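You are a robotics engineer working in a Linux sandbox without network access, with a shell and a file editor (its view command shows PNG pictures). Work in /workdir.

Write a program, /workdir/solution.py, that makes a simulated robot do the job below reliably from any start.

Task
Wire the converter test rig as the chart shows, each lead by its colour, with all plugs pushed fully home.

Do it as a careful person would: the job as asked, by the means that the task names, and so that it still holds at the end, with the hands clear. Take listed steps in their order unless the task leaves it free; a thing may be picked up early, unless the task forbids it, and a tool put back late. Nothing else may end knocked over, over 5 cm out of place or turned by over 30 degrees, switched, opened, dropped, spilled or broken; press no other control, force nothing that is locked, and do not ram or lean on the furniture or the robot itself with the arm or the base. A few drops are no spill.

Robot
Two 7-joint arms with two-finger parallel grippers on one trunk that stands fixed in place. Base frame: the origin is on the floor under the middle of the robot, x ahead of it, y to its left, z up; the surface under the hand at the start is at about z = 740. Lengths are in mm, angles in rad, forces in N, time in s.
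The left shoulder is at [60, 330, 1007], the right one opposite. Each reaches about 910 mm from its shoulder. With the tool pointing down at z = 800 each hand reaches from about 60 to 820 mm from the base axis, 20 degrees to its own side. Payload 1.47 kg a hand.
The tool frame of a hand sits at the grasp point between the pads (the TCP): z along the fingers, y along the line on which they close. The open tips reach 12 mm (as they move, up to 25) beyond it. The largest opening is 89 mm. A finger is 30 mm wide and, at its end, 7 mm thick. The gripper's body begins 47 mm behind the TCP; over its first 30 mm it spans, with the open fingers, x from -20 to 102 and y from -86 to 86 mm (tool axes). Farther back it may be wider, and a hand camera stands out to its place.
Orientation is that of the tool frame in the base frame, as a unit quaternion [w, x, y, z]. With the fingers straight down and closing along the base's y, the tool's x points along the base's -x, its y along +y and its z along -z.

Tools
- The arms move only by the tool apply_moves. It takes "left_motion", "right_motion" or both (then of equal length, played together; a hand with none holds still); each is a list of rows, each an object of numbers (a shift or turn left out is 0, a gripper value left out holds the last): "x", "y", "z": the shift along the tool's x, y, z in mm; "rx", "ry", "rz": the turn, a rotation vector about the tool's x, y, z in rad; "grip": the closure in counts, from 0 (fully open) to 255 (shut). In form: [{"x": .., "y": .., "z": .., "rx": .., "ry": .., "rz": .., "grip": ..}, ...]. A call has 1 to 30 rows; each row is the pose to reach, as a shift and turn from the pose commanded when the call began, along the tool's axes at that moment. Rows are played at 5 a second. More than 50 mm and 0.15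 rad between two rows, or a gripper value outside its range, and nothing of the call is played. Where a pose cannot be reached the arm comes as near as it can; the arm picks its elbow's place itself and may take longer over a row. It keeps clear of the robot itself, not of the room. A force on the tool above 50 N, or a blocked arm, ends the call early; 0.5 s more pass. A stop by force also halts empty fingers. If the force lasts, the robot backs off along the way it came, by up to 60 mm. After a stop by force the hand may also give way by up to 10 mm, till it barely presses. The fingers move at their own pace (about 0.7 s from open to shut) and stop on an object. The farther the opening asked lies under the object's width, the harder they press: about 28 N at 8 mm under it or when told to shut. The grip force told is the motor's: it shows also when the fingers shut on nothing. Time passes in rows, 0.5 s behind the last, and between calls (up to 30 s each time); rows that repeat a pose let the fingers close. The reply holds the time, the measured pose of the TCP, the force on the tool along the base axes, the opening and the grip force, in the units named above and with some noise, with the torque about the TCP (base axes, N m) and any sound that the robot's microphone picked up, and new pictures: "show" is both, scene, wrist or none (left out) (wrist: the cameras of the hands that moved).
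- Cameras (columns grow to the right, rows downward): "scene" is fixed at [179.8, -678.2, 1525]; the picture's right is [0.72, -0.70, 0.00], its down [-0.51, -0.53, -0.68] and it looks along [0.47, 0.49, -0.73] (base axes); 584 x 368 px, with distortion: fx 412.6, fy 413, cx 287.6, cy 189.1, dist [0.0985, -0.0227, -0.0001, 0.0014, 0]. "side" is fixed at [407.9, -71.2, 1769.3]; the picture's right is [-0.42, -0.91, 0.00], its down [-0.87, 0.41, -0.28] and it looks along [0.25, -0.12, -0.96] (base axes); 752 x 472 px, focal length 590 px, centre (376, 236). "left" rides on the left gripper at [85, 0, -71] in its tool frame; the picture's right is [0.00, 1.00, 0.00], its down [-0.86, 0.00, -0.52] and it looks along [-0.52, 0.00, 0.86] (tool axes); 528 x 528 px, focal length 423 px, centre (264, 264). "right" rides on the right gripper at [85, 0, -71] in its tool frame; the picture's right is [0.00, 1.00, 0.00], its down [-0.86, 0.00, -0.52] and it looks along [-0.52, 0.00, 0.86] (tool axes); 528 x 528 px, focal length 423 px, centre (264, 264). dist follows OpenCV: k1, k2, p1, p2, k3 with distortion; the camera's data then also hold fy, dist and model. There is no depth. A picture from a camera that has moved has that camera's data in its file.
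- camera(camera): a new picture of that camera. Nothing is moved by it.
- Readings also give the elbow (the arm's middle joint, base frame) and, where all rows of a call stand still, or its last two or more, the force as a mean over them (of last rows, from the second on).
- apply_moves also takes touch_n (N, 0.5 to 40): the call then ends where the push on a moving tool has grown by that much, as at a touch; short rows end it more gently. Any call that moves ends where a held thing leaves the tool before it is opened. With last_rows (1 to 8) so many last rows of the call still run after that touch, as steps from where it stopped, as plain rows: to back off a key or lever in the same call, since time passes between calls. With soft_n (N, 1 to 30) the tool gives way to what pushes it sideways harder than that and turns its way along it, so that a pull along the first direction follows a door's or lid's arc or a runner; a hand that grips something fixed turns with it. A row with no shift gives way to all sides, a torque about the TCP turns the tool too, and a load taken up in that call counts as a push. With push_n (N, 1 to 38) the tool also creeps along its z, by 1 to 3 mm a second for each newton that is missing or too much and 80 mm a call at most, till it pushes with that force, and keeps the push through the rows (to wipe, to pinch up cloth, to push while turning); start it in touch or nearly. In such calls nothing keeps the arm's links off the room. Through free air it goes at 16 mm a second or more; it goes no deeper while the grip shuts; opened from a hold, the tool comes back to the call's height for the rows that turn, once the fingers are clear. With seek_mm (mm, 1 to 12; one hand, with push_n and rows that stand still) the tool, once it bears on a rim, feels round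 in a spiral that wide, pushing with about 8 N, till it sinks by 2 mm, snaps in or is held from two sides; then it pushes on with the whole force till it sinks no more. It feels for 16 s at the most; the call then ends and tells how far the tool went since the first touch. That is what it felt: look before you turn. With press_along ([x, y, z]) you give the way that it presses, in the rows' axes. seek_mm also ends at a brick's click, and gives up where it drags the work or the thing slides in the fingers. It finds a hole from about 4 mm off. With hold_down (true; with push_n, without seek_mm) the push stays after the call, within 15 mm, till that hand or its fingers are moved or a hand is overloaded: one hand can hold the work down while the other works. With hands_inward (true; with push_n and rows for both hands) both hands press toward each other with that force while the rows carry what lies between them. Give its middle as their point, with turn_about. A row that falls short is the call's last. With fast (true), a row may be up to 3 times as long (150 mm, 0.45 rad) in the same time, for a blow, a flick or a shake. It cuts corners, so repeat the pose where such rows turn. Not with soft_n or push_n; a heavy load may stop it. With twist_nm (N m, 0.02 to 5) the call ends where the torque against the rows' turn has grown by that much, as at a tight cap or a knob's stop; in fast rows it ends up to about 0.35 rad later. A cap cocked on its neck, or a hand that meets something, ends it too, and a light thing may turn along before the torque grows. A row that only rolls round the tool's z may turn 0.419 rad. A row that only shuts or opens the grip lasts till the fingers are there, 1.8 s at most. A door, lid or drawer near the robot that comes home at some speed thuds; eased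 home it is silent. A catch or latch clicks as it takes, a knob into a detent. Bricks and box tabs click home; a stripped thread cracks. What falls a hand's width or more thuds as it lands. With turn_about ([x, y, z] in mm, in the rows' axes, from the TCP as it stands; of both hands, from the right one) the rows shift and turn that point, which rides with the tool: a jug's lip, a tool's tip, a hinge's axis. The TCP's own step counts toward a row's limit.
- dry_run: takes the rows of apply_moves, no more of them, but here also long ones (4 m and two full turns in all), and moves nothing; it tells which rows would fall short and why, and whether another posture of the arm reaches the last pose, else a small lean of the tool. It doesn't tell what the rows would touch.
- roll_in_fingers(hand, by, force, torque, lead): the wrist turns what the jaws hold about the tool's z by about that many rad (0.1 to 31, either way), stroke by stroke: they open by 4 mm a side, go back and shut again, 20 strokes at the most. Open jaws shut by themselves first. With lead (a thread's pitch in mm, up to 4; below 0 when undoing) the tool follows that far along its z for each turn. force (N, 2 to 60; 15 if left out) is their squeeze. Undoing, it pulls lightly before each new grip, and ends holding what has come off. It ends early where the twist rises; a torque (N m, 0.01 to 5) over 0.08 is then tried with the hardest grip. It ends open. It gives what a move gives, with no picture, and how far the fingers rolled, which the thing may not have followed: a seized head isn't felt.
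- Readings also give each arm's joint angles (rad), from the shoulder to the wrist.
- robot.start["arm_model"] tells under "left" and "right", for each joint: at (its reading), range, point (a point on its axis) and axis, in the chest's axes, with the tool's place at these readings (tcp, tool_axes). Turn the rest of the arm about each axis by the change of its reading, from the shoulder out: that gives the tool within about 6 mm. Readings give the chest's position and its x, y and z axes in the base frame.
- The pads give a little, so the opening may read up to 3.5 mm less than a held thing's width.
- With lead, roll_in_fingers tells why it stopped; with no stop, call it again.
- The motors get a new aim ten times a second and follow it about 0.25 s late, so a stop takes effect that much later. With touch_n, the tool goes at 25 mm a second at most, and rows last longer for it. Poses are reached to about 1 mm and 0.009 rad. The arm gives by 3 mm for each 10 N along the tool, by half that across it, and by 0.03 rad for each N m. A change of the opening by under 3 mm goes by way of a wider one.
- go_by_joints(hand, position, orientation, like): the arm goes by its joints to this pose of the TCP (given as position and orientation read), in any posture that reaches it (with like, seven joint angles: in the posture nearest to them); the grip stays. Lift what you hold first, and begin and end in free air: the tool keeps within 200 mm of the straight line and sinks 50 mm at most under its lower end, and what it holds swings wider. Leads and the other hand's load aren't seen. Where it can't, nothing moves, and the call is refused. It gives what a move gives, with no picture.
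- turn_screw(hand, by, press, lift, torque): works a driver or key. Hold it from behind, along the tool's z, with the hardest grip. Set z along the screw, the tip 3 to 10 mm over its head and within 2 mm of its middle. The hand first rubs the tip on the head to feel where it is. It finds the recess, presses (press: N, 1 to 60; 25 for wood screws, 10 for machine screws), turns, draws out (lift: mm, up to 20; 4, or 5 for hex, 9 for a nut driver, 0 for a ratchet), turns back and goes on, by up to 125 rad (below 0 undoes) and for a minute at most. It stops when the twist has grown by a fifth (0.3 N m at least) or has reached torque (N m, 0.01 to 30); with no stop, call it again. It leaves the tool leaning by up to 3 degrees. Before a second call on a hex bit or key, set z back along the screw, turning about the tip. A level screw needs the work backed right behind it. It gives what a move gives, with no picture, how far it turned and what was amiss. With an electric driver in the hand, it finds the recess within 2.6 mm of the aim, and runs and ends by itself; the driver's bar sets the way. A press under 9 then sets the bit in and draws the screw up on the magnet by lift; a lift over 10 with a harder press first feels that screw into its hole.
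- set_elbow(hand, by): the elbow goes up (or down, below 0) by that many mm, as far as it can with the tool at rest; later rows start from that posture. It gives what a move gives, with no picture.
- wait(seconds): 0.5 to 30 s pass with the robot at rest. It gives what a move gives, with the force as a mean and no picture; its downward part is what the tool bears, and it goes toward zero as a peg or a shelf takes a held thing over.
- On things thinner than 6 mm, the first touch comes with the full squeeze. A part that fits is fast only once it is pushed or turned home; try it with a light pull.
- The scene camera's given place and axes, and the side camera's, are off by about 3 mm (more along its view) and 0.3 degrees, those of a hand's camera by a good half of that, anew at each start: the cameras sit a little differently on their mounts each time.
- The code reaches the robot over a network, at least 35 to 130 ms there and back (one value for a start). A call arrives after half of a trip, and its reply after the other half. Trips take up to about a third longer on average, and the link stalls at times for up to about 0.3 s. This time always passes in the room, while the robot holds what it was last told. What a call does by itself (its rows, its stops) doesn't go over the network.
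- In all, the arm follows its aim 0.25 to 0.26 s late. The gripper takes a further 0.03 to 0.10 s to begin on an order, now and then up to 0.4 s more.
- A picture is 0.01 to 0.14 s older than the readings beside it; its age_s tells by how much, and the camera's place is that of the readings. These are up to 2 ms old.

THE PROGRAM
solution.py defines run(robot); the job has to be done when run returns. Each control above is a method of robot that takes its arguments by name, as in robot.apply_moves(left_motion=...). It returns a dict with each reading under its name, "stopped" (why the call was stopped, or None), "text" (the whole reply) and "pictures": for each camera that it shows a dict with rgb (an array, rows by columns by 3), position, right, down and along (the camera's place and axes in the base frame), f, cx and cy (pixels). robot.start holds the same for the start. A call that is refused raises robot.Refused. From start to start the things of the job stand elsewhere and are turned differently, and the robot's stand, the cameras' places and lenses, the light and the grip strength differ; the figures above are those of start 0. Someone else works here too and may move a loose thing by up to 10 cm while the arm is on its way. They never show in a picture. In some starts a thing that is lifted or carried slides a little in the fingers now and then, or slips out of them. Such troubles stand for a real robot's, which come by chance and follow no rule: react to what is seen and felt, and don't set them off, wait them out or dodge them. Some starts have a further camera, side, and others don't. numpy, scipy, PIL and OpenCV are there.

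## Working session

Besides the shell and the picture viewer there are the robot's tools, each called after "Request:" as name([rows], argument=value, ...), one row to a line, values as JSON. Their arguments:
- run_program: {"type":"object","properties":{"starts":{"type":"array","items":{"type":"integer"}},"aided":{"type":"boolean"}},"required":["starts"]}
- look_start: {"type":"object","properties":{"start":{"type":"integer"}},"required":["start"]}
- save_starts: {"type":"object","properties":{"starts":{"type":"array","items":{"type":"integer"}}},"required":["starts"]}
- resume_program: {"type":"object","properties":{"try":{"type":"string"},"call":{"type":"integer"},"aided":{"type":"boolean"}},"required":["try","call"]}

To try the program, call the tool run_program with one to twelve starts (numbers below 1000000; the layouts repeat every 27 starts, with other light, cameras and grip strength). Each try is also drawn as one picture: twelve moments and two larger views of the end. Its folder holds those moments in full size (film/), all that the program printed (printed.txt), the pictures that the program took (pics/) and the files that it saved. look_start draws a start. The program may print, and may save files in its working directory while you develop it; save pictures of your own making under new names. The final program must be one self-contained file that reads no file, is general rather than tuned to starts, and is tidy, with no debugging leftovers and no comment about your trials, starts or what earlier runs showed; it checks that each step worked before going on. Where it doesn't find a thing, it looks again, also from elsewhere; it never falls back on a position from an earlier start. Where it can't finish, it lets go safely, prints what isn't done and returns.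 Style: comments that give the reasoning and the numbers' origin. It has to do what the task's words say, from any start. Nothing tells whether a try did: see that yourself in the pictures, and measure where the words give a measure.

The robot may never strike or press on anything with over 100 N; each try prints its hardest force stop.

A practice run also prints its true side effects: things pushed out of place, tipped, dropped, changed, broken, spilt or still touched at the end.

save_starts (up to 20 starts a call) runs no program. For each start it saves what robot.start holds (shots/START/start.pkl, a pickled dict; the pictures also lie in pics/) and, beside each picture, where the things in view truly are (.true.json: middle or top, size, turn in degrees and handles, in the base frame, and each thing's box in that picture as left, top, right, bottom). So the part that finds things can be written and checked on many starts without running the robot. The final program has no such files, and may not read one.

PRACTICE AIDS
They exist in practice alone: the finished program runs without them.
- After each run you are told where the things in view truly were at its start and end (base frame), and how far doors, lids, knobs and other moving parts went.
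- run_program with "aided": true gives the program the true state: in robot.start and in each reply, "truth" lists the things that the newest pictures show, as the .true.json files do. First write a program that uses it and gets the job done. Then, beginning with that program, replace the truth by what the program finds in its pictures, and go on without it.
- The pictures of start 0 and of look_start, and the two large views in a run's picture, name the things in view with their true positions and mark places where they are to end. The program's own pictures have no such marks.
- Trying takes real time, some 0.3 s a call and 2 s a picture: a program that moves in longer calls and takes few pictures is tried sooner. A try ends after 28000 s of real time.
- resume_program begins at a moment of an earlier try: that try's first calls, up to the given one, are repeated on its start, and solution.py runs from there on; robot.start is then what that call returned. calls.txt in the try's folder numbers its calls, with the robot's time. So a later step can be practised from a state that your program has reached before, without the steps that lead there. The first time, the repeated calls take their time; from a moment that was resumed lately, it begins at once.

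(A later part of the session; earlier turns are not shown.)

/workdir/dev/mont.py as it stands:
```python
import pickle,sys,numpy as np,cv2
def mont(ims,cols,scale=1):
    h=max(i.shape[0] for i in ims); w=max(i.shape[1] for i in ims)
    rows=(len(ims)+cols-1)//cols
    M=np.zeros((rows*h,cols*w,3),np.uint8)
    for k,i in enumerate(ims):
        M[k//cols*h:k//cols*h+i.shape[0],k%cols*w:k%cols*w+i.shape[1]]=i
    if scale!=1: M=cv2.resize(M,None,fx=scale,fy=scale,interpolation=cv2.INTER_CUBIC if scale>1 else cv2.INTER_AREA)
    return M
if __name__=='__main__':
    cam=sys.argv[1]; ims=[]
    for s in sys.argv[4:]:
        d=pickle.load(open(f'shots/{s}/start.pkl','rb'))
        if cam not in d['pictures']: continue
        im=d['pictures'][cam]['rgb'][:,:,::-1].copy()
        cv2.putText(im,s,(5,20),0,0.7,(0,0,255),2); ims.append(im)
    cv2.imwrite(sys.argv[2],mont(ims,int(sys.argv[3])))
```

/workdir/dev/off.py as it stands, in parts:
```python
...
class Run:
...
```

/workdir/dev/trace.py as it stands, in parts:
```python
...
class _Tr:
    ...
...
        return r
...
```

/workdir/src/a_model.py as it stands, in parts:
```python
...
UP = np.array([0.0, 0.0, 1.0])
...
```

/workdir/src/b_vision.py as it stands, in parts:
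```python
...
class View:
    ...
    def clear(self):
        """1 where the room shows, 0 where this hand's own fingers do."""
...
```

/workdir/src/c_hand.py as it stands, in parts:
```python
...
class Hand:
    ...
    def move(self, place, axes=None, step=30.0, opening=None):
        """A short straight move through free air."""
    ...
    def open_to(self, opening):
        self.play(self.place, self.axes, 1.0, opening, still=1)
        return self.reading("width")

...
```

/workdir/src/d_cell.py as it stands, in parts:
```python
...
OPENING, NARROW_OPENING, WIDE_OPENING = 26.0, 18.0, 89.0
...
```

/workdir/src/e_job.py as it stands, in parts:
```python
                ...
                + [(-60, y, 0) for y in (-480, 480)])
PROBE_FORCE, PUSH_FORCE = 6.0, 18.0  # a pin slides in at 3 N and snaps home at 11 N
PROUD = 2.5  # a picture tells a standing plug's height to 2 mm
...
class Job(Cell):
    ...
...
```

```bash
        for (_, yaw, posture), (height, back) in itertools.product(options[:6], ((35, 60 + depth), (35, 35 + depth), (70, 20))):
            goals = [hand.arm.solve(*upright_pose(hand.held, socket + h * UP - b * heading(yaw), yaw), like=posture)
                     for h, b in ((height, back), (35, 0))]
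            if all(goal is not None and np.abs(goal - posture).max() < 1 for goal in goals):
                postures = self.route(hand, goals)
                if postures:
                    hand.glide(postures)
                    return yaw
        raise Trouble(f"the hand has no free way to {name}")

    def has_slipped(self, hand, view):
        """A plug that stays put in the fingers keeps its outline in the picture to half a pixel."""
        if not hand.grips():
            raise Trouble("the plug has left the fingers")
        fit = fit_held([view], hand.held, 4.0)
        return not fit or np.abs(fit[1] - hand.marks)[:2].max() > 1.5

    def measure_hold(self, hand, view):
        views, start = [view], hand.place
        for side in (-1, 1):
            hand.move(start + 10 * UP + 12 * side * hand.axes[:, 1])
            views.append(self.snap(hand))
        fit = fit_held(views, hand.held, 4.0)
        if not fit:
            raise Trouble("the plug has slid out of its place in the fingers")
        hand.held, hand.marks = fit

    def find_hole(self, hand, name, yaw, view, doubt):
        """Set the pin down where the hole most likely is, until it sinks in.  The hole
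        draws it in from 1 mm off, so each miss rules out that much.  The pin is lifted
        between tries: dragged over the panel, the plug would turn in the fingers."""
        def tip_in(pose):
            return pose[0] + pose[1] @ hand.held.at(PIN_TIP)

        ring = find_ring(view, self.rig, name)
        # Aim by what this one picture shows, so that the arm's own errors drop out.
        aim = (self.rig.socket(name) if ring is None else ring) + tip_in(hand.measured()) - tip_in(view.tool_pose())
        grid = pixel_grid(6, 6, 0.25)
        distance = np.linalg.norm(grid, axis=1)
        belief = np.exp(-0.5 * (distance / doubt) ** 2) + 0.05 * np.exp(-0.5 * (distance / doubt / 2) ** 2)
        for count in range(9):
            offset = grid[cv2.GaussianBlur(belief.reshape(49, 49), (0, 0), 3).argmax()]  # the arm scatters by 0.7 mm
            hand.move(*upright_pose(hand.held, aim + np.append(offset, 2 + 2 * doubt), yaw), step=15)
            hand.sounds.clear()
            hand.feel(-(22 + 2 * doubt) * UP, PROBE_FORCE)
            if -7 < (tip_in(hand.measured()) - aim)[2] < -2.5:  # a pin that enters askew rubs
                hand.feel(-12 * UP, PROBE_FORCE + 3)
            landed = tip_in(hand.measured()) - aim
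            if landed[2] < -7:
                # A pin in the hole stops at the catch.  Going all the way, the plug was not upright.
                return hand.grips() and (landed[2] > 1 - PIN_LENGTH or "snap" in hand.sounds)
            belief *= 1 - 0.9 * np.exp(-np.linalg.norm(grid - landed[:2], axis=1) ** 4)
            hand.move(hand.place + 4 * UP)
            if count % 3 == 1 and self.has_slipped(hand, self.snap(hand)):
                break
        return False

    def push_home(self, hand, colour, name, yaw):
        """Push the plug down, let go and draw back; True if it snapped and looks home."""
        self.plugged[name], hand.held = colour, None
        # The level hand gives by 0.7 mm for each newton, hence the long stroke.
        hand.feel(-30 * UP, PUSH_FORCE, step=2)
        hand.open_to(OPENING - 2)
        hand.move(hand.place - 45 * hand.axes[:, 2], step=15)
        height = standing_height(self.snap(hand), colour, self.rig.socket(name))
        away = hand.place - (30 + SOCKETS[name][0]) * heading(yaw) + 30 * UP
        hand.glide([hand.arm.bend(hand.angles(), np.zeros(3), away)])
        return height

    def insert(self, hand, colour, name):
        doubt = 1.0
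        for _ in range(4):
            yaw = self.carry(hand, name)
            view = self.snap(hand)
            if self.has_slipped(hand, view):
                print(f"The {colour} plug has slid in the fingers.")
                self.measure_hold(hand, view)
            elif self.find_hole(hand, name, yaw, view, doubt):
                height = self.push_home(hand, colour, name, yaw)
                if "snap" not in hand.sounds or (height or 0) > PROUD:
                    self.press(colour, name, height)
                return
            else:
                hand.move(hand.place + 30 * UP, step=15)
            doubt = 2.0
        raise Trouble(f"the {colour} pin does not find the hole of {name}")

    def press(self, colour, name, height):
        """Grip a plug that stands in its socket and push it home."""
        del self.plugged[name]
        held = held_plug(15, 5.3)
        held.middle += 2 * held.axis  # a higher grip makes sure that the pads stay off the panel
        options = [(cost, yaw, hand) for hand in self.hands.values() for cost, yaw, _ in self.insertions(hand, held, name)]
        self.plugged[name] = colour
        if not options:
            raise Trouble(f"no hand gets at the plug in {name}")
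        _, yaw, hand = min(options, key=lambda option: option[0] + 2 * (option[2] is not self.active))
        place, axes = upright_pose(held, self.rig.socket(name) + (max(height or 0, 0) - PIN_LENGTH) * UP, yaw)
        self.travel(hand, place - 55 * axes[:, 2], axes, OPENING)
        hand.feel(place - hand.place, 4, step=4)
        hand.open_to(0)
        if not hand.grips():
            del self.plugged[name]
            raise Trouble(f"no plug stands in {name}")
        height = self.push_home(hand, colour, name, yaw)
        if (height or 0) > PROUD:
            raise Trouble(f"the plug in {name} still stands {height} mm proud")

    # --- the whole ---
    def recover(self, colour, name):
        """Get the hand empty and clear after a step has gone wrong."""
        hand = self.active
        self.disturb(colour)
        if not hand:
            return
        with going_on():
            if hand.held and hand.grips():
                if self.room_along(hand, [hand.angles()] * 2) < 20:
                    hand.move(hand.place + 30 * UP, step=15)
                self.lay_down(hand, colour, name)
        with going_on():
            if hand.held:
                if hand.grips():
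                    hand.feel(-150 * UP, 3, step=5)  # set it down where it is rather than drop it
                self.let_go(hand, colour)
            elif hand.reading("width") < NARROW_OPENING - 2:
                hand.open_to(OPENING)
            if self.room_along(hand, [hand.angles()] * 2) < 20:
                hand.move(hand.place - 45 * hand.axes[:, 2], step=15)

    def wire(self, colour, name):
        """Get a plug of a colour into a socket, in a few attempts."""
        for attempt in range(6):
            if name in self.plugged:
                print(f"The {colour} plug is in {name}.")
                return
            self.whim = min(attempt, 3)
            try:
                if self.take(colour, name):
                    self.insert(self.active, colour, name)
                else:
                    print(f"Moving the {colour} plug to a better place.")
                    self.lay_down(self.active, colour, name)
            except Trouble as trouble:
                print(f"{name}: {trouble}.")
                self.recover(colour, name)

    def heights(self):
        """How far the right plug stands out of each socket, None where none shows.  One plug
        can hide another, so the sockets still in doubt get a look from either side."""
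        seen = {name: [] for names in self.wiring.values() for name in names}
        for swing, y in itertools.product((0, 30, -30), (-130, 0, 130)):
            doubtful = [name for name, heights in seen.items() if not heights or np.median(heights) > PROUD]
            if any(abs(SOCKETS[name][1] - y) < 70 for name in doubtful):
                with going_on():
                    view = self.look(self.rig.to_base((0, y, 60)), 220, swing=swing, tilts=(70, 80))
                    for colour, names in self.wiring.items():
                        for name in names:
                            height = standing_height(view, colour, self.rig.socket(name))
                            seen[name] += [] if height is None else [height]
        return {name: np.median(heights) if heights else None for name, heights in seen.items()}

    def check(self):
        """Look at all sockets and press each plug that does not look home.  Returns the
        sockets that are not done and whether a hand has touched any plug."""
        faults, touched = [], False
        for name, height in self.heights().items():
            colour = next(colour for colour, names in self.wiring.items() if name in names)
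            if height is None and name not in self.plugged:
                faults.append(name)
                continue
            self.plugged[name] = colour
            if height is None or height > PROUD:
                touched = True
                try:
                    self.press(colour, name, height)
                except Trouble as trouble:
                    print(f"{name}: {trouble}.")
                    self.recover(colour, name)
                    faults.append(name)
        return faults, touched

    def do(self):
        """Returns the sockets that are not done."""
        for hand in list(self.hands.values()) * 2:  # one may have to go before the other can
            with going_on():
                self.park(hand)
        self.locate_rig()
        for hand in self.hands_for(self.rig.origin):
            self.calibrate(hand)
            for y in (0, 300) if hand.side == "left" else (0, -300):
                with going_on():
                    self.notice([self.look(self.rig.to_base((-70, y, 0)), 380, [hand], tilts=(31, 45, 60))])
        # A plug in the front row bars the way to the socket behind it, so the leads
        # that go to the back row come first.
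        leads = sorted(self.wiring, key=lambda colour: -max(SOCKETS[name][0] for name in self.wiring[colour]))
        for _ in range(3):
            for colour in leads:
                for name in self.wiring[colour]:
                    if name not in self.plugged:
                        self.wire(colour, name)
            faults, touched = self.check()
            if not faults and not touched:
                break
        return faults


def run(robot):
    job, faults = Job(robot), list(SOCKETS)
    with going_on():
        faults = job.do()
    if job.active:
        with going_on():
            job.park(job.active)
    print("Not done: " + ", ".join(faults) if faults else "All ten plugs are home.")
EOF
python3 - <<'EOF'
p='src/a_model.py'; s=open(p).read()
s=s.replace("import itertools\n","import collections\nimport contextlib\nimport itertools\n",1)
s=s.replace('''def unit(v):''','''@contextlib.contextmanager
def going_on():
    """For a step that may fail without ending the job: say what went wrong and go on."""
    try:
        yield
    except Trouble as trouble:
        print(f"Going on, although {trouble}.")


def unit(v):''',1)
s=s.replace("\n\n\n\ndef standing_plug","\n\n\ndef standing_plug")
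open(p,'w').write(s)

p='src/b2_held.py'; s=open(p).read()
s=s.replace('''        raise Trouble("no plug shows between the fingers")
''','''        return None
''')
s=s.replace('''    (plug, pixels of rim, back and tip).  Print behind the pin can pass for the pin,
    so over the rig it takes several pictures: only the plug stays put in them."""''','''    (plug, pixels of rim, back and tip), or None.  Print behind the pin can pass for
    the pin, so over the rig it takes several pictures: only the plug stays put in them."""''')
s=s.replace('''    view.debug = fit, view.sample(view.likeness(colour), body).mean()
    return height if fit > 0.42 and view.sample(view.likeness(colour), body).mean() > 0.3 else None''','''    # A standing plug fits by 0.57 or more, the print round an empty socket by 0.5 at the most.
    return height if fit > 0.53 and view.sample(view.likeness(colour), body).mean() > 0.6 else None''')
s=s.replace("        image = cv2.GaussianBlur(np.log(view.rgb + 20), (0, 0), 0.7)","        image = cv2.GaussianBlur(view.log, (0, 0), 0.7)")
open(p,'w').write(s)

p='src/b_vision.py'; s=open(p).read()
s=s.replace("np.log(self.rgb + 15)","np.log(self.rgb + 20)")
s=s.replace("    if score.max() < 0.35:\n","    if score.max() < 0.2:\n")
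open(p,'w').write(s)

p='src/c_hand.py'; s=open(p).read()
s=s.replace('''        self.place, self.axes = self.measured()

    def reading''','''        self.place, self.axes = self.measured()
        self.held, self.marks = None, None  # the plug in the tool frame, and its outline in the picture
        self.sounds = []

    def reading''',1)
s=s.replace('''    def note(self, reply''','''    def grips(self):
        """Whether the fingers stand at a plug's width, or that and a cable's."""
        return 2 * BODY_RADIUS - 3.5 < self.reading("width") < 2 * BODY_RADIUS + 5

    def note(self, reply''',1)
s=s.replace('''        self.job.readings = reply
''','''        self.job.readings = reply
        self.sounds += str(reply.get("heard")).replace(",", " ").split()
''',1)
s=s.replace('''def held_plug(lean, bite):
    """The plug in the tool frame when its pin leans from -x towards the fingers'
    direction by lean and its axis lies `bite` inside the pads' outermost corner.
    The shoulder stands 3.5 mm proud of the pads, so that it meets the panel first."""
    sin, cos = np.sin(np.radians(lean)), np.cos(np.radians(lean))
    axis, outward = np.array([-cos, 0, sin]), np.array([sin, 0, cos])
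''','''def held_plug(lean, bite, flipped=False):
    """The plug in the tool frame when its pin leans from -x (flipped: +x) towards the
    fingers' direction by lean and its axis lies `bite` inside the pads' outermost corner.
    The shoulder stands 3.5 mm proud of the pads, so that it meets the panel first."""
    sin, cos, side = np.sin(np.radians(lean)), np.cos(np.radians(lean)), -1 if flipped else 1
    axis, outward = np.array([-side * cos, 0, sin]), np.array([side * sin, 0, cos])
''',1)
s=s.replace("    along = PAD_HALF * cos + PAD_END * max(sin, 0) + 3.5 - SHOULDER\n","    along = PAD_HALF * cos + PAD_END * sin + 3.5 - SHOULDER\n")
open(p,'w').write(s)
EOF
cat > dev/build.sh <<'EOF'
cd /workdir; cat src/a_model.py src/b_vision.py src/b2_held.py src/c_hand.py src/d_cell.py src/e_job.py $@ > solution.py; python3 -m py_compile solution.py
EOF
python3 - <<'EOF'
p='/workdir/dev/trace.py'; s=open(p).read()
s=s.replace('''    try: _run(t)
''','''    def note(*a): _p('   >',*a,file=t.f); t.f.flush()
    J=[None]
    def fmt(x):
        job=J[0]
        if isinstance(x,Plug):
            if abs(x.middle[2])<100: return f"held{x.middle.round(1)} lean{np.degrees(np.arcsin(x.axis[2])):.1f}/{x.axis[1]:.2f}"
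            return f"P{job.rig.to_rig(x.middle).round(1)} y{wrap(bearing(x.axis)-job.rig.yaw):.0f} r{np.degrees(np.arcsin(x.axis[2])):.0f} s{x.score:.2f}"
        if isinstance(x,Grasp): return f"G({x.hand.side[0]} c{x.cost:.1f} lean{np.degrees(np.arcsin(x.held.axis[2])):.0f}{'F' if x.held.axis[0]>0 else ''} o{x.opening:.0f} {'plug' if x.plugging else 'MOVE'})"
        if isinstance(x,np.ndarray): return str(x.round(1).tolist())
        if isinstance(x,(list,tuple)): return '['+', '.join(fmt(v) for v in x)+']'
        if isinstance(x,dict): return '{'+', '.join(f'{k}:{fmt(v)}' for k,v in x.items())+'}'
        if isinstance(x,float): return f'{x:.1f}'
        return str(x)
    def wrapm(cls,name,extra=None):
        f=getattr(cls,name)
        def g(self,*a,**k):
            J[0]=self; t0=_tm.time(); r=f(self,*a,**k); note(name,fmt(r),extra(self,*a) if extra else '',f'({_tm.time()-t0:.0f}s)'); return r
        setattr(cls,name,g)
    for n in('search','plan','study','take','carry','has_slipped','find_hole','heights','check'): wrapm(Job,n)
    wrapm(Job,'push_home',lambda j,h,*a:[x for x in h.sounds if x!='None'])
    wrapm(Job,'calibrate',lambda j,h:f"{j.rig.origin.round(2).tolist()} {j.rig.yaw:.2f} {(j.mounts[h.side]*[1,1,1,1e3,1e3,1e3]).round(1).tolist()}")
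    def wrapf(name):
        f=globals()[name]
        def g(*a,**k):
            r=f(*a,**k); note(name,fmt(r)); return r
        globals()[name]=g
    wrapf('fit_held')
    _snap=Job.snap
    def snap(self,hand):
        v=_snap(self,hand)
        t.log.append((t.n,'state',{},dict(rig=None if not self.rig else (self.rig.origin,self.rig.yaw),mount=self.mounts[hand.side],white=v.white,plugged=dict(self.plugged),held=hand.held and (hand.held.middle,hand.held.axis),marks=hand.marks)))
        return v
    Job.snap=snap
    _feel=Hand.feel
    def feel(self,shift,force,step=1.5):
        r=_feel(self,shift,force,step); job=self.job
        if self.held or force>10:
            h=self.held or getattr(self,'_h',None) or held_plug(15,5.3); self._h=h
            tip=job.rig.to_rig(h.moved(*self.measured()).at(PIN_TIP)); n=min(SOCKETS,key=lambda n:np.linalg.norm(tip-SOCKETS[n]))
            note('feel',force,r,n,fmt(tip-SOCKETS[n]),job.readings.get('heard') or '')
        return r
    Hand.feel=feel
    try: _run(t)
''')
s=s.replace("_p(_tb.format_exc()[-900:])","_p(_tb.format_exc()[-1200:])")
open(p,'w').write(s)
p='/workdir/dev/off.py'; s=open(p).read()
s=s.replace("            elif 'left_position' in r","            elif name=='state': s.state[max(s.pics)]=r\n            elif 'left_position' in r").replace("s.pics={};","s.pics={}; s.state={};")
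s=s.replace("        return v\n","""        st=s.state.get(i)
        if st and mount is None:
            v.remount(st['mount']); v.rig=st['rig'] and Rig(*st['rig']); v.plugged=st['plugged']; v.held=st['held'] and Plug(*st['held']); v.marks=st['marks']
            if v.rig: v.balance(v.rig,st['white'])
        return v
""")
open(p,'w').write(s)
EOF
sh dev/build.sh dev/trace.py; python3 -m pyflakes solution.py 2>/dev/null | head; wc -l solution.py
```

```text
1675 solution.py
```

Request:
run_program(starts=[0,17])

```text
start 0: the program ran to its end; ended at 490 s after 358 calls; force stops 0; side effects: none; picture: runs/011_start0/film.png
truly, at the start (base frame, mm): red patch lead middle [672.0, 57.0, 751.0]; red banana plug middle [579.0, 36.0, 754.0], turned -93.0 degrees; red banana plug middle [578.0, 76.0, 754.0], turned 91.0 degrees; yellow patch lead middle [560.0, -188.0, 751.0]; yellow banana plug middle [539.0, -95.0, 754.0], turned 177.0 degrees; yellow banana plug middle [579.0, -95.0, 754.0], turned 4.0 degrees; black patch lead middle [671.0, 142.0, 750.0]; black banana plug middle [558.0, 121.0, 754.0], turned -90.0 degrees; black banana plug middle [558.0, 161.0, 754.0], turned 91.0 degrees; green patch lead middle [677.0, -463.0, 751.0]; green banana plug middle [583.0, -484.0, 754.0], turned -96.0 degrees; green banana plug middle [583.0, -444.0, 754.0], turned 96.0 degrees; blue patch lead middle [683.0, -548.0, 751.0]; blue banana plug middle [584.0, -569.0, 754.0], turned -91.0 degrees; blue banana plug middle [584.0, -529.0, 754.0], turned -90.0 degrees; test rig kit board middle [660.0, -203.0, 744.0], turned -89.0 degrees
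truly, at the end (base frame, mm): red patch lead middle [678.0, -50.0, 842.0]; red banana plug middle [684.0, -33.0, 821.0], turned -10.0 degrees; red banana plug middle [685.0, -130.0, 811.0], turned -47.0 degrees; yellow patch lead middle [740.0, -193.0, 891.0]; yellow banana plug middle [741.0, -228.0, 805.0], turned 78.0 degrees; yellow banana plug middle [685.0, -170.0, 811.0], turned -9.0 degrees; black patch lead middle [666.0, -124.0, 818.0]; black banana plug middle [684.0, -73.0, 821.0], turned 4.0 degrees; black banana plug middle [686.0, -228.0, 805.0], turned -59.0 degrees; green patch lead middle [740.0, -332.0, 869.0]; green banana plug middle [741.0, -278.0, 805.0], turned 26.0 degrees; green banana plug middle [687.0, -336.0, 801.0], turned 7.0 degrees; blue patch lead middle [723.0, -332.0, 876.0]; blue banana plug middle [687.0, -278.0, 805.0], turned 57.0 degrees; blue banana plug middle [687.0, -376.0, 801.0], turned 13.0 degrees
The yellow plug is in AMMETER COM.
The yellow plug is in CONVERTER IN +.
The green plug has slid in the fingers.
The green plug is in LOAD 1.
The green plug is in CONVERTER OUT +.
The black plug has slid in the fingers.
The black plug is in SUPPLY -.
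The black plug is in CONVERTER IN -.
The red plug is in SUPPLY +.
The red plug is in AMMETER A.
The blue plug is in LOAD 2.
The blue plug is in CONVERTER OUT -.
All ten plugs are home.

start 17: the program ran to its end; ended at 480 s after 356 calls; force stops 0; side effects: none; picture: runs/011_start17/film.png
truly, at the start (base frame, mm): red patch lead middle [610.0, 79.0, 751.0]; red banana plug middle [516.0, 64.0, 754.0], turned -96.0 degrees; red banana plug middle [518.0, 104.0, 754.0], turned 88.0 degrees; yellow patch lead middle [484.0, -159.0, 751.0]; yellow banana plug middle [469.0, -65.0, 754.0], turned 174.0 degrees; yellow banana plug middle [509.0, -66.0, 754.0], turned 1.0 degrees; black patch lead middle [615.0, 164.0, 750.0]; black banana plug middle [500.0, 150.0, 754.0], turned -94.0 degrees; black banana plug middle [502.0, 190.0, 754.0], turned 88.0 degrees; green patch lead middle [585.0, -440.0, 751.0]; green banana plug middle [491.0, -456.0, 754.0], turned -100.0 degrees; green banana plug middle [493.0, -416.0, 754.0], turned 93.0 degrees; blue patch lead middle [586.0, -525.0, 751.0]; blue banana plug middle [487.0, -540.0, 754.0], turned -94.0 degrees; blue banana plug middle [489.0, -500.0, 754.0], turned -94.0 degrees; converter test rig middle [644.0, -183.0, 783.0], turned -93.0 degrees
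truly, at the end (base frame, mm): red patch lead middle [624.0, -59.0, 894.0]; red banana plug middle [617.0, -11.0, 821.0], turned -14.0 degrees; red banana plug middle [613.0, -108.0, 811.0], turned -50.0 degrees; yellow patch lead middle [679.0, -161.0, 869.0]; yellow banana plug middle [663.0, -209.0, 804.0], turned 47.0 degrees; yellow banana plug middle [611.0, -148.0, 811.0], turned 0.0 degrees; black patch lead middle [597.0, -98.0, 822.0]; black banana plug middle [615.0, -51.0, 821.0], turned -19.0 degrees; black banana plug middle [608.0, -206.0, 805.0], turned -63.0 degrees; green patch lead middle [658.0, -314.0, 865.0]; green banana plug middle [660.0, -259.0, 805.0], turned 23.0 degrees; green banana plug middle [603.0, -314.0, 801.0], turned 21.0 degrees; blue patch lead middle [636.0, -312.0, 878.0]; blue banana plug middle [605.0, -256.0, 805.0], turned 70.0 degrees; blue banana plug middle [601.0, -354.0, 801.0], turned 8.0 degrees; test rig kit board middle [584.0, -180.0, 744.0], turned -93.0 degrees
The yellow plug is in AMMETER COM.
The yellow plug is in CONVERTER IN +.
The green plug has slid in the fingers.
The green plug is in LOAD 1.
The green plug is in CONVERTER OUT +.
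Moving the black plug to a better place.
The black plug is in SUPPLY -.
The black plug is in CONVERTER IN -.
The red plug is in SUPPLY +.
The red plug is in AMMETER A.
The blue plug has slid in the fingers.
The blue plug is in LOAD 2.
The blue plug is in CONVERTER OUT -.
All ten plugs are home.
```

View /workdir/runs/011_start0/film.png

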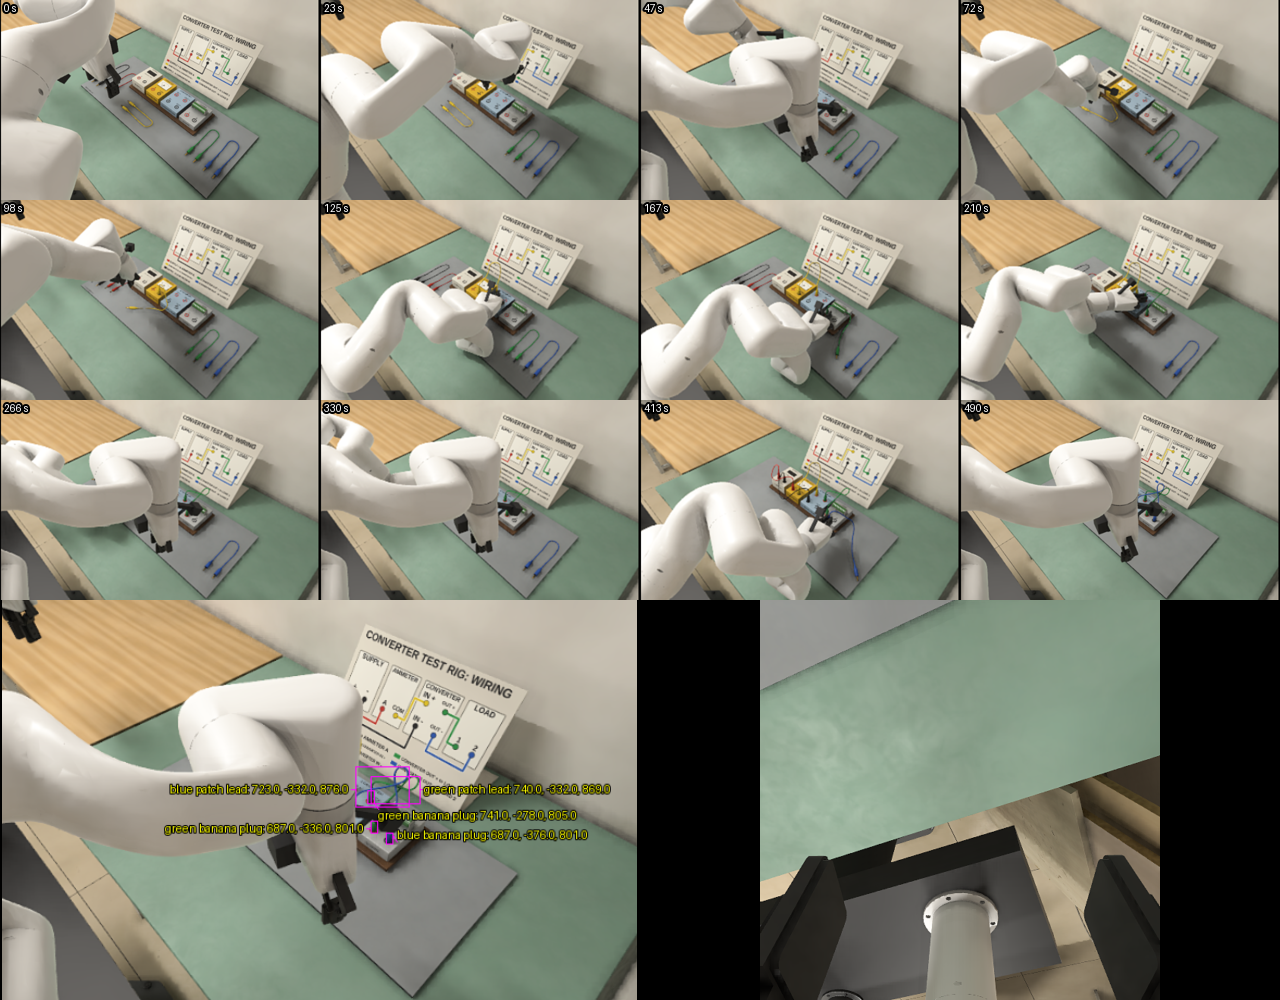

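```bash
cd /workdir; cat > dev/notes.sh <<'EOF'
#!/bin/sh
# notes.sh RUN [pattern] [width]: the notes of a trace, with the call number
f=$(ls -d /workdir/runs/$1*|head -1)/trace.txt
awk '$1+0>0{n=$1} /^   [>#]/{print n, $0}' $f | sed 's/  */ /g; s/, /,/g; s/ (0s)//; s/CONVERTER/C/g; s/AMMETER/A/g' | grep -E "${2:-.}" | cut -c1-${3:-170}
EOF
chmod +x dev/notes.sh; dev/notes.sh 011_start0 'feel|push_home|slid|heights|calib|fit_held' 250 | head -90
```

```text
16 > calibrate None [685.24,-202.57,748.35] 0.72 [-1.7,-1.0,0.1,0.5,1.2,0.1] (7s)
30 > calibrate None [685.2,-202.78,748.03] 0.77 [1.1,1.0,-0.9,-0.7,0.5,1.1] (10s)
46 > fit_held [held[-7.2 0.2 25.3] lean15.2/-0.00,[[269.5,393.8],[270.9,320.2],[268.3,403.4]]]
52 > fit_held [held[-17.8 0.5 36.1] lean8.0/-0.01,[[269.3,392.8],[271.2,320.2],[269.0,408.1]]]
54 > feel 6.0 True A COM [1.1,-0.8,-11.8] 
55 > feel 18.0 True A COM [2.3,-0.6,-17.2] snap
59 > push_home 0.5 ['snap'] (6s)
74 > fit_held [held[-7.1 0.2 26.3] lean15.2/0.01,[[269.6,391.2],[270.2,317.8],[269.4,401.2]]]
81 > fit_held [held[-10.3 -0. 29.6] lean13.3/-0.01,[[269.5,390.6],[270.2,318.4],[266.7,402.3]]]
83 > feel 6.0 True C IN + [1.0,-0.8,-11.9] 
84 > feel 18.0 True C IN + [1.2,-0.7,-17.3] snap
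88 > push_home -0.5 ['snap'] (7s)
98 > fit_held [held[-8.3 0.3 25.9] lean15.2/-0.00,[[269.3,394.3],[271.4,323.6],[269.1,404.5]]]
106 > fit_held [held[-7.9 0.2 25.8] lean15.3/-0.00,[[269.1,394.1],[270.8,322.0],[268.6,403.9]]]
106 # The green plug has slid in the fingers.
110 > fit_held [held[-9.1 0.2 26.9] lean15.0/0.00,[[269.9,393.8],[270.3,322.5],[268.6,403.9]]]
113 > fit_held [held[-8.6 0.2 26.5] lean15.3/0.00,[[269.1,393.9],[270.6,322.4],[269.4,403.7]]]
115 > feel 6.0 True LOAD 1 [0.4,-0.7,-12.7] 
116 > feel 18.0 True LOAD 1 [1.9,-0.3,-18.1] snap
120 > push_home -0.5 ['snap'] (7s)
135 > fit_held [held[-7.3 0. 28.1] lean19.9/-0.01,[[268.4,385.0],[270.9,321.3],[266.7,392.2]]]
143 > fit_held [held[-8. 0.1 28.7] lean19.9/-0.01,[[268.1,385.2],[270.6,321.2],[267.7,392.1]]]
145 > feel 6.0 True C OUT + [0.7,-1.0,-11.8] 
146 > feel 18.0 True C OUT + [2.7,-1.2,-17.5] snap
150 > push_home -0.5 ['snap'] (7s)
163 > fit_held [held[-7.2 0.2 25.2] lean15.5/-0.01,[[260.3,386.7],[261.1,314.4],[260.4,397.3]]]
171 > fit_held [held[-6.9 -0.1 25. ] lean15.5/-0.01,[[260.4,386.5],[259.4,313.4],[259.4,396.9]]]
171 # The black plug has slid in the fingers.
175 > fit_held [held[-5.1 0.1 23.2] lean16.7/0.01,[[260.4,386.5],[259.4,313.4],[261.4,395.9]]]
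178 > fit_held [held[-5.9 0.2 24.2] lean15.2/0.01,[[260.8,386.4],[259.8,312.3],[261.5,397.3]]]
180 > feel 6.0 True SUPPLY - [1.2,-0.5,-8.0] 
181 > feel 18.0 True SUPPLY - [1.7,-0.4,-9.1] 
185 > push_home 6.0 [] (7s)
189 > feel 18.0 True SUPPLY - [-0.2,-1.2,-15.3] snap
193 > push_home 0.0 ['snap'] (8s)
209 > fit_held [held[-8.3 0.1 25.3] lean15.5/-0.00,[[260.6,388.9],[260.1,316.6],[260.7,399.0]]]
215 > fit_held [held[-8. 0.1 25.1] lean15.5/-0.00,[[260.6,388.9],[260.0,316.5],[260.2,399.0]]]
217 > feel 6.0 True C IN - [1.4,-0.5,-11.8] 
218 > feel 18.0 True C IN - [1.2,-0.7,-17.0] snap
222 > push_home -1.0 ['snap'] (7s)
231 > fit_held [held[-8.1 -0.1 25.2] lean14.4/-0.01,[[260.3,389.1],[259.8,316.1],[258.9,400.5]]]
239 > fit_held [held[-7.4 -0. 24.6] lean14.7/-0.01,[[259.8,389.1],[260.0,314.9],[260.0,399.9]]]
241 > feel 6.0 True SUPPLY + [1.8,-0.2,-11.7] 
242 > feel 18.0 True SUPPLY + [3.3,-0.6,-17.2] snap
246 > push_home 0.0 ['snap'] (9s)
261 > fit_held [held[-8.1 0.3 26.4] lean14.7/0.01,[[261.1,386.0],[260.3,313.6],[262.7,397.4]]]
267 > fit_held [held[-7.3 0.2 25.5] lean15.0/0.01,[[261.4,386.5],[259.6,312.6],[262.5,397.2]]]
269 > feel 6.0 True A A [1.7,-0.5,-11.2] 
270 > feel 18.0 True A A [2.2,-1.2,-12.7] 
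274 > push_home 3.5 [] (8s)
278 > feel 18.0 True A A [0.9,-1.1,-16.2] snap
282 > push_home -0.5 ['snap'] (9s)
293 > fit_held [held[-8.9 0.4 25.8] lean15.1/0.01,[[269.5,396.1],[271.1,325.1],[270.1,406.1]]]
301 > fit_held [held[-10.9 0.5 27.9] lean13.6/0.03,[[269.8,395.8],[270.0,324.1],[272.2,406.8]]]
303 > feel 6.0 True LOAD 2 [0.7,-1.4,-0.1] 
306 > feel 6.0 True LOAD 2 [-0.3,-0.1,-11.5] 
307 > feel 18.0 True LOAD 2 [2.4,-0.1,-12.5] 
311 > push_home 4.0 [] (8s)
315 > feel 18.0 True LOAD 2 [1.0,-0.5,-17.7] snap
319 > push_home -0.5 ['snap'] (8s)
334 > fit_held [held[-7.9 0.1 26.3] lean15.2/0.01,[[269.5,392.6],[269.6,321.8],[269.1,403.0]]]
342 > fit_held [held[-8.9 0.3 27.5] lean14.6/0.01,[[269.3,392.4],[270.3,320.6],[270.2,402.9]]]
344 > feel 6.0 True C OUT - [1.2,-0.7,-11.7] 
345 > feel 18.0 True C OUT - [1.7,-0.7,-17.3] snap
349 > push_home 0.5 ['snap'] (7s)
356 > heights {A COM:1.0,C IN +:-1.5,LOAD 1:-2.0,C OUT +:-1.5,SUPPLY -:-2.0,C IN -:-0.2,SUPPLY +:0.5,A A:0.0,LOAD 2:-1.0,C OUT -:0.2} (6s)
```

```bash
cd /workdir && cat > dev/t10.py <<'EOF'
from off import *
R=Run(sys.argv[1])
for n,name,kw,r in R.log:
    if name=='apply_moves' and kw.get('touch_n',0)>=6 :
        s='left' if 'left_motion' in kw else 'right'
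        if len(sys.argv)>2 and str(n) not in sys.argv[2:]: continue
        print(n,s[0],kw['touch_n'],len(kw[s+'_motion']),r['time_s'],r[s+'_position'],r[s+'_ft_force'],r[s+'_ft_torque'],r.get('heard'),'|',(r['stopped'] or '')[:400])
EOF
cd dev; python3 t10.py 011_start0 54 55 180 181 189 269 270 306 307; cd ..; dev/notes.sh 011_start17 'feel|push_home|Moving|heights' 250
```

```text
54 r 6.0 17 81.7 [663.2, -170.5, 829.3] [1.7, 0.0, 0.4] [-0.01, -0.01, -0.02] None | stopped in row 15 (right hand): the force on the tool changed by as much as was asked; the commanded pose now lies on the row's line, as far along as the tool got
55 r 18.0 16 84.5 [663.9, -170.1, 823.6] [1.4, 0.9, 1.0] [0.04, -0.09, 0.0] snap | stopped in row 11 (right hand): the force on the tool changed by as much as was asked; the commanded pose now lies on the row's line, as far along as the tool got
180 l 6.0 18 250.5 [663.6, -73.6, 840.9] [-0.1, 0.2, -0.4] [0.03, -0.04, -0.03] None | stopped in row 14 (left hand): the force on the tool changed by as much as was asked; the commanded pose now lies on the row's line, as far along as the tool got
181 l 18.0 16 253.2 [663.9, -73.7, 839.7] [-2.2, 2.1, 1.6] [0.05, -0.06, 0.03] None | stopped in row 11 (left hand): the force on the tool changed by as much as was asked; the commanded pose now lies on the row's line, as far along as the tool got
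189 l 18.0 16 266.1 [660.3, -74.0, 832.5] [-3.0, 0.6, -0.3] [0.0, -0.02, 0.02] snap | stopped in row 15 (left hand): the force on the tool changed by as much as was asked; the commanded pose now lies on the row's line, as far along as the tool got
269 l 6.0 17 369.5 [662.5, -134.6, 830.7] [0.9, -0.2, 0.7] [0.0, -0.07, -0.01] None | stopped in row 16 (left hand): the force on the tool changed by as much as was asked; the commanded pose now lies on the row's line, as far along as the tool got
270 l 18.0 16 372.2 [662.9, -135.3, 829.1] [-1.8, 1.0, 2.8] [0.06, 0.0, 0.07] None | stopped in row 11 (left hand): the force on the tool changed by as much as was asked; the commanded pose now lies on the row's line, as far along as the tool got
306 r 6.0 16 421.8 [665.0, -380.2, 821.3] [0.1, 0.2, -0.3] [-0.03, -0.02, -0.03] None | stopped in row 14 (right hand): the force on the tool changed by as much as was asked; the commanded pose now lies on the row's line, as far along as the tool got
307 r 18.0 15 424.1 [666.6, -380.0, 819.8] [-2.9, -0.7, -0.4] [0.02, -0.01, 0.0] None | stopped in row 9 (right hand): the force on the tool changed by as much as was asked; the commanded pose now lies on the row's line, as far along as the tool got
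53 > feel 6.0 True A COM [1.3,-0.2,-11.3] 
54 > feel 18.0 True A COM [1.5,-0.6,-16.8] snap
58 > push_home -0.5 ['snap'] (7s)
86 > feel 6.0 True C IN + [1.5,-0.1,-13.1] 
87 > feel 18.0 True C IN + [4.9,1.6,-21.0] snap
91 > push_home -1.5 ['snap'] (7s)
116 > feel 6.0 True LOAD 1 [-0.3,-0.1,-13.5] 
117 > feel 18.0 True LOAD 1 [0.8,0.3,-20.2] snap
121 > push_home -1.0 ['snap'] (6s)
146 > feel 6.0 True C OUT + [0.8,-0.4,-12.3] 
147 > feel 18.0 True C OUT + [1.5,-0.5,-18.2] snap
151 > push_home 0.0 ['snap'] (7s)
162 # Moving the black plug to a better place.
164 > feel 3 True SUPPLY + [-127.3,-16.0,-56.0] 
190 > feel 6.0 True SUPPLY - [1.3,0.0,-13.0] 
191 > feel 18.0 True SUPPLY - [2.2,-0.0,-18.3] snap
195 > push_home 0.0 ['snap'] (7s)
219 > feel 6.0 True C IN - [1.2,-0.9,-10.5] 
220 > feel 18.0 True C IN - [1.5,-1.3,-16.3] snap
224 > push_home -0.5 ['snap'] (7s)
243 > feel 6.0 True SUPPLY + [1.3,-0.4,-10.6] 
244 > feel 18.0 True SUPPLY + [1.7,-0.6,-16.5] snap
248 > push_home 0.0 ['snap'] (10s)
273 > feel 6.0 True A A [1.8,-1.1,-9.9] 
274 > feel 18.0 True A A [1.2,-1.3,-16.1] snap
278 > push_home 0.0 ['snap'] (12s)
307 > feel 6.0 True LOAD 2 [1.2,0.0,-9.1] 
308 > feel 18.0 True LOAD 2 [0.2,-0.4,-14.2] 
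312 > push_home 3.5 [] (8s)
316 > feel 18.0 True LOAD 2 [-1.8,-0.3,-19.5] snap
320 > push_home -1.0 ['snap'] (11s)
344 > feel 6.0 True C OUT - [0.8,-0.1,-12.7] 
345 > feel 18.0 True C OUT - [1.4,-0.3,-18.0] snap
349 > push_home -0.5 ['snap'] (7s)
354 > heights {A COM:0.5,C IN +:-1.8,LOAD 1:-1.0,C OUT +:-1.5,SUPPLY -:-1.5,C IN -:-0.8,SUPPLY +:-1.5,A A:-1.5,LOAD 2:0.0,C OUT -:-0.2} (4s)
```

```bash
cd /workdir && python3 - <<'EOF'
p='src/e_job.py'; s=open(p).read()
s=s.replace('''        """A plug that stays put in the fingers keeps its outline in the picture to half a pixel."""''','''        """A plug that stays put in the fingers keeps its rim to 1 px and its back to 2 px."""''')
s=s.replace('''        return not fit or np.abs(fit[1] - hand.marks)[:2].max() > 1.5''','''        return not fit or (np.abs(fit[1] - hand.marks)[:2].max(1) > (1.5, 2.6)).any()''')
s=s.replace('''        """Push the plug down, let go and draw back; True if it snapped and looks home."""
        self.plugged[name], hand.held = colour, None
        # The level hand gives by 0.7 mm for each newton, hence the long stroke.
        hand.feel(-30 * UP, PUSH_FORCE, step=2)
        hand.open_to(OPENING - 2)
''','''        """Push the plug down, let go and draw back; returns its height as it then looks."""
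        self.plugged[name], hand.held = colour, None
        for k, force in enumerate(forces):
            if k:  # a canted pin jams; let go, it straightens in its hole
                hand.move(hand.place + 2 * UP)
                hand.open_to(0)
            hand.feel(-(14 + force) * UP, force, step=2)  # the level hand gives by 1 mm for each newton
            hand.open_to(OPENING - 2)
            if "snap" in hand.sounds:
                break
''')
s=s.replace("def push_home(self, hand, colour, name, yaw):","def push_home(self, hand, colour, name, yaw, forces):")
s=s.replace("                height = self.push_home(hand, colour, name, yaw)\n","                height = self.push_home(hand, colour, name, yaw, PUSH_FORCES)\n")
s=s.replace("        height = self.push_home(hand, colour, name, yaw)\n","        height = self.push_home(hand, colour, name, yaw, PUSH_FORCES[1:])\n")
s=s.replace("PROBE_FORCE, PUSH_FORCE = 6.0, 18.0  # a pin slides in at 3 N and snaps home at 11 N","PROBE_FORCE, PUSH_FORCES = 6.0, (20.0, 24.0, 28.0)  # a straight pin slides in at 3 N and snaps home at 11 N")
s=s.replace('''        hand.feel(place - hand.place, 4, step=4)
''','''        hand.feel(place - hand.place, 4, step=4)
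        hand.sounds.clear()
''')
open(p,'w').write(s)
EOF
sh dev/build.sh dev/trace.py
```

```text
(no output)
```

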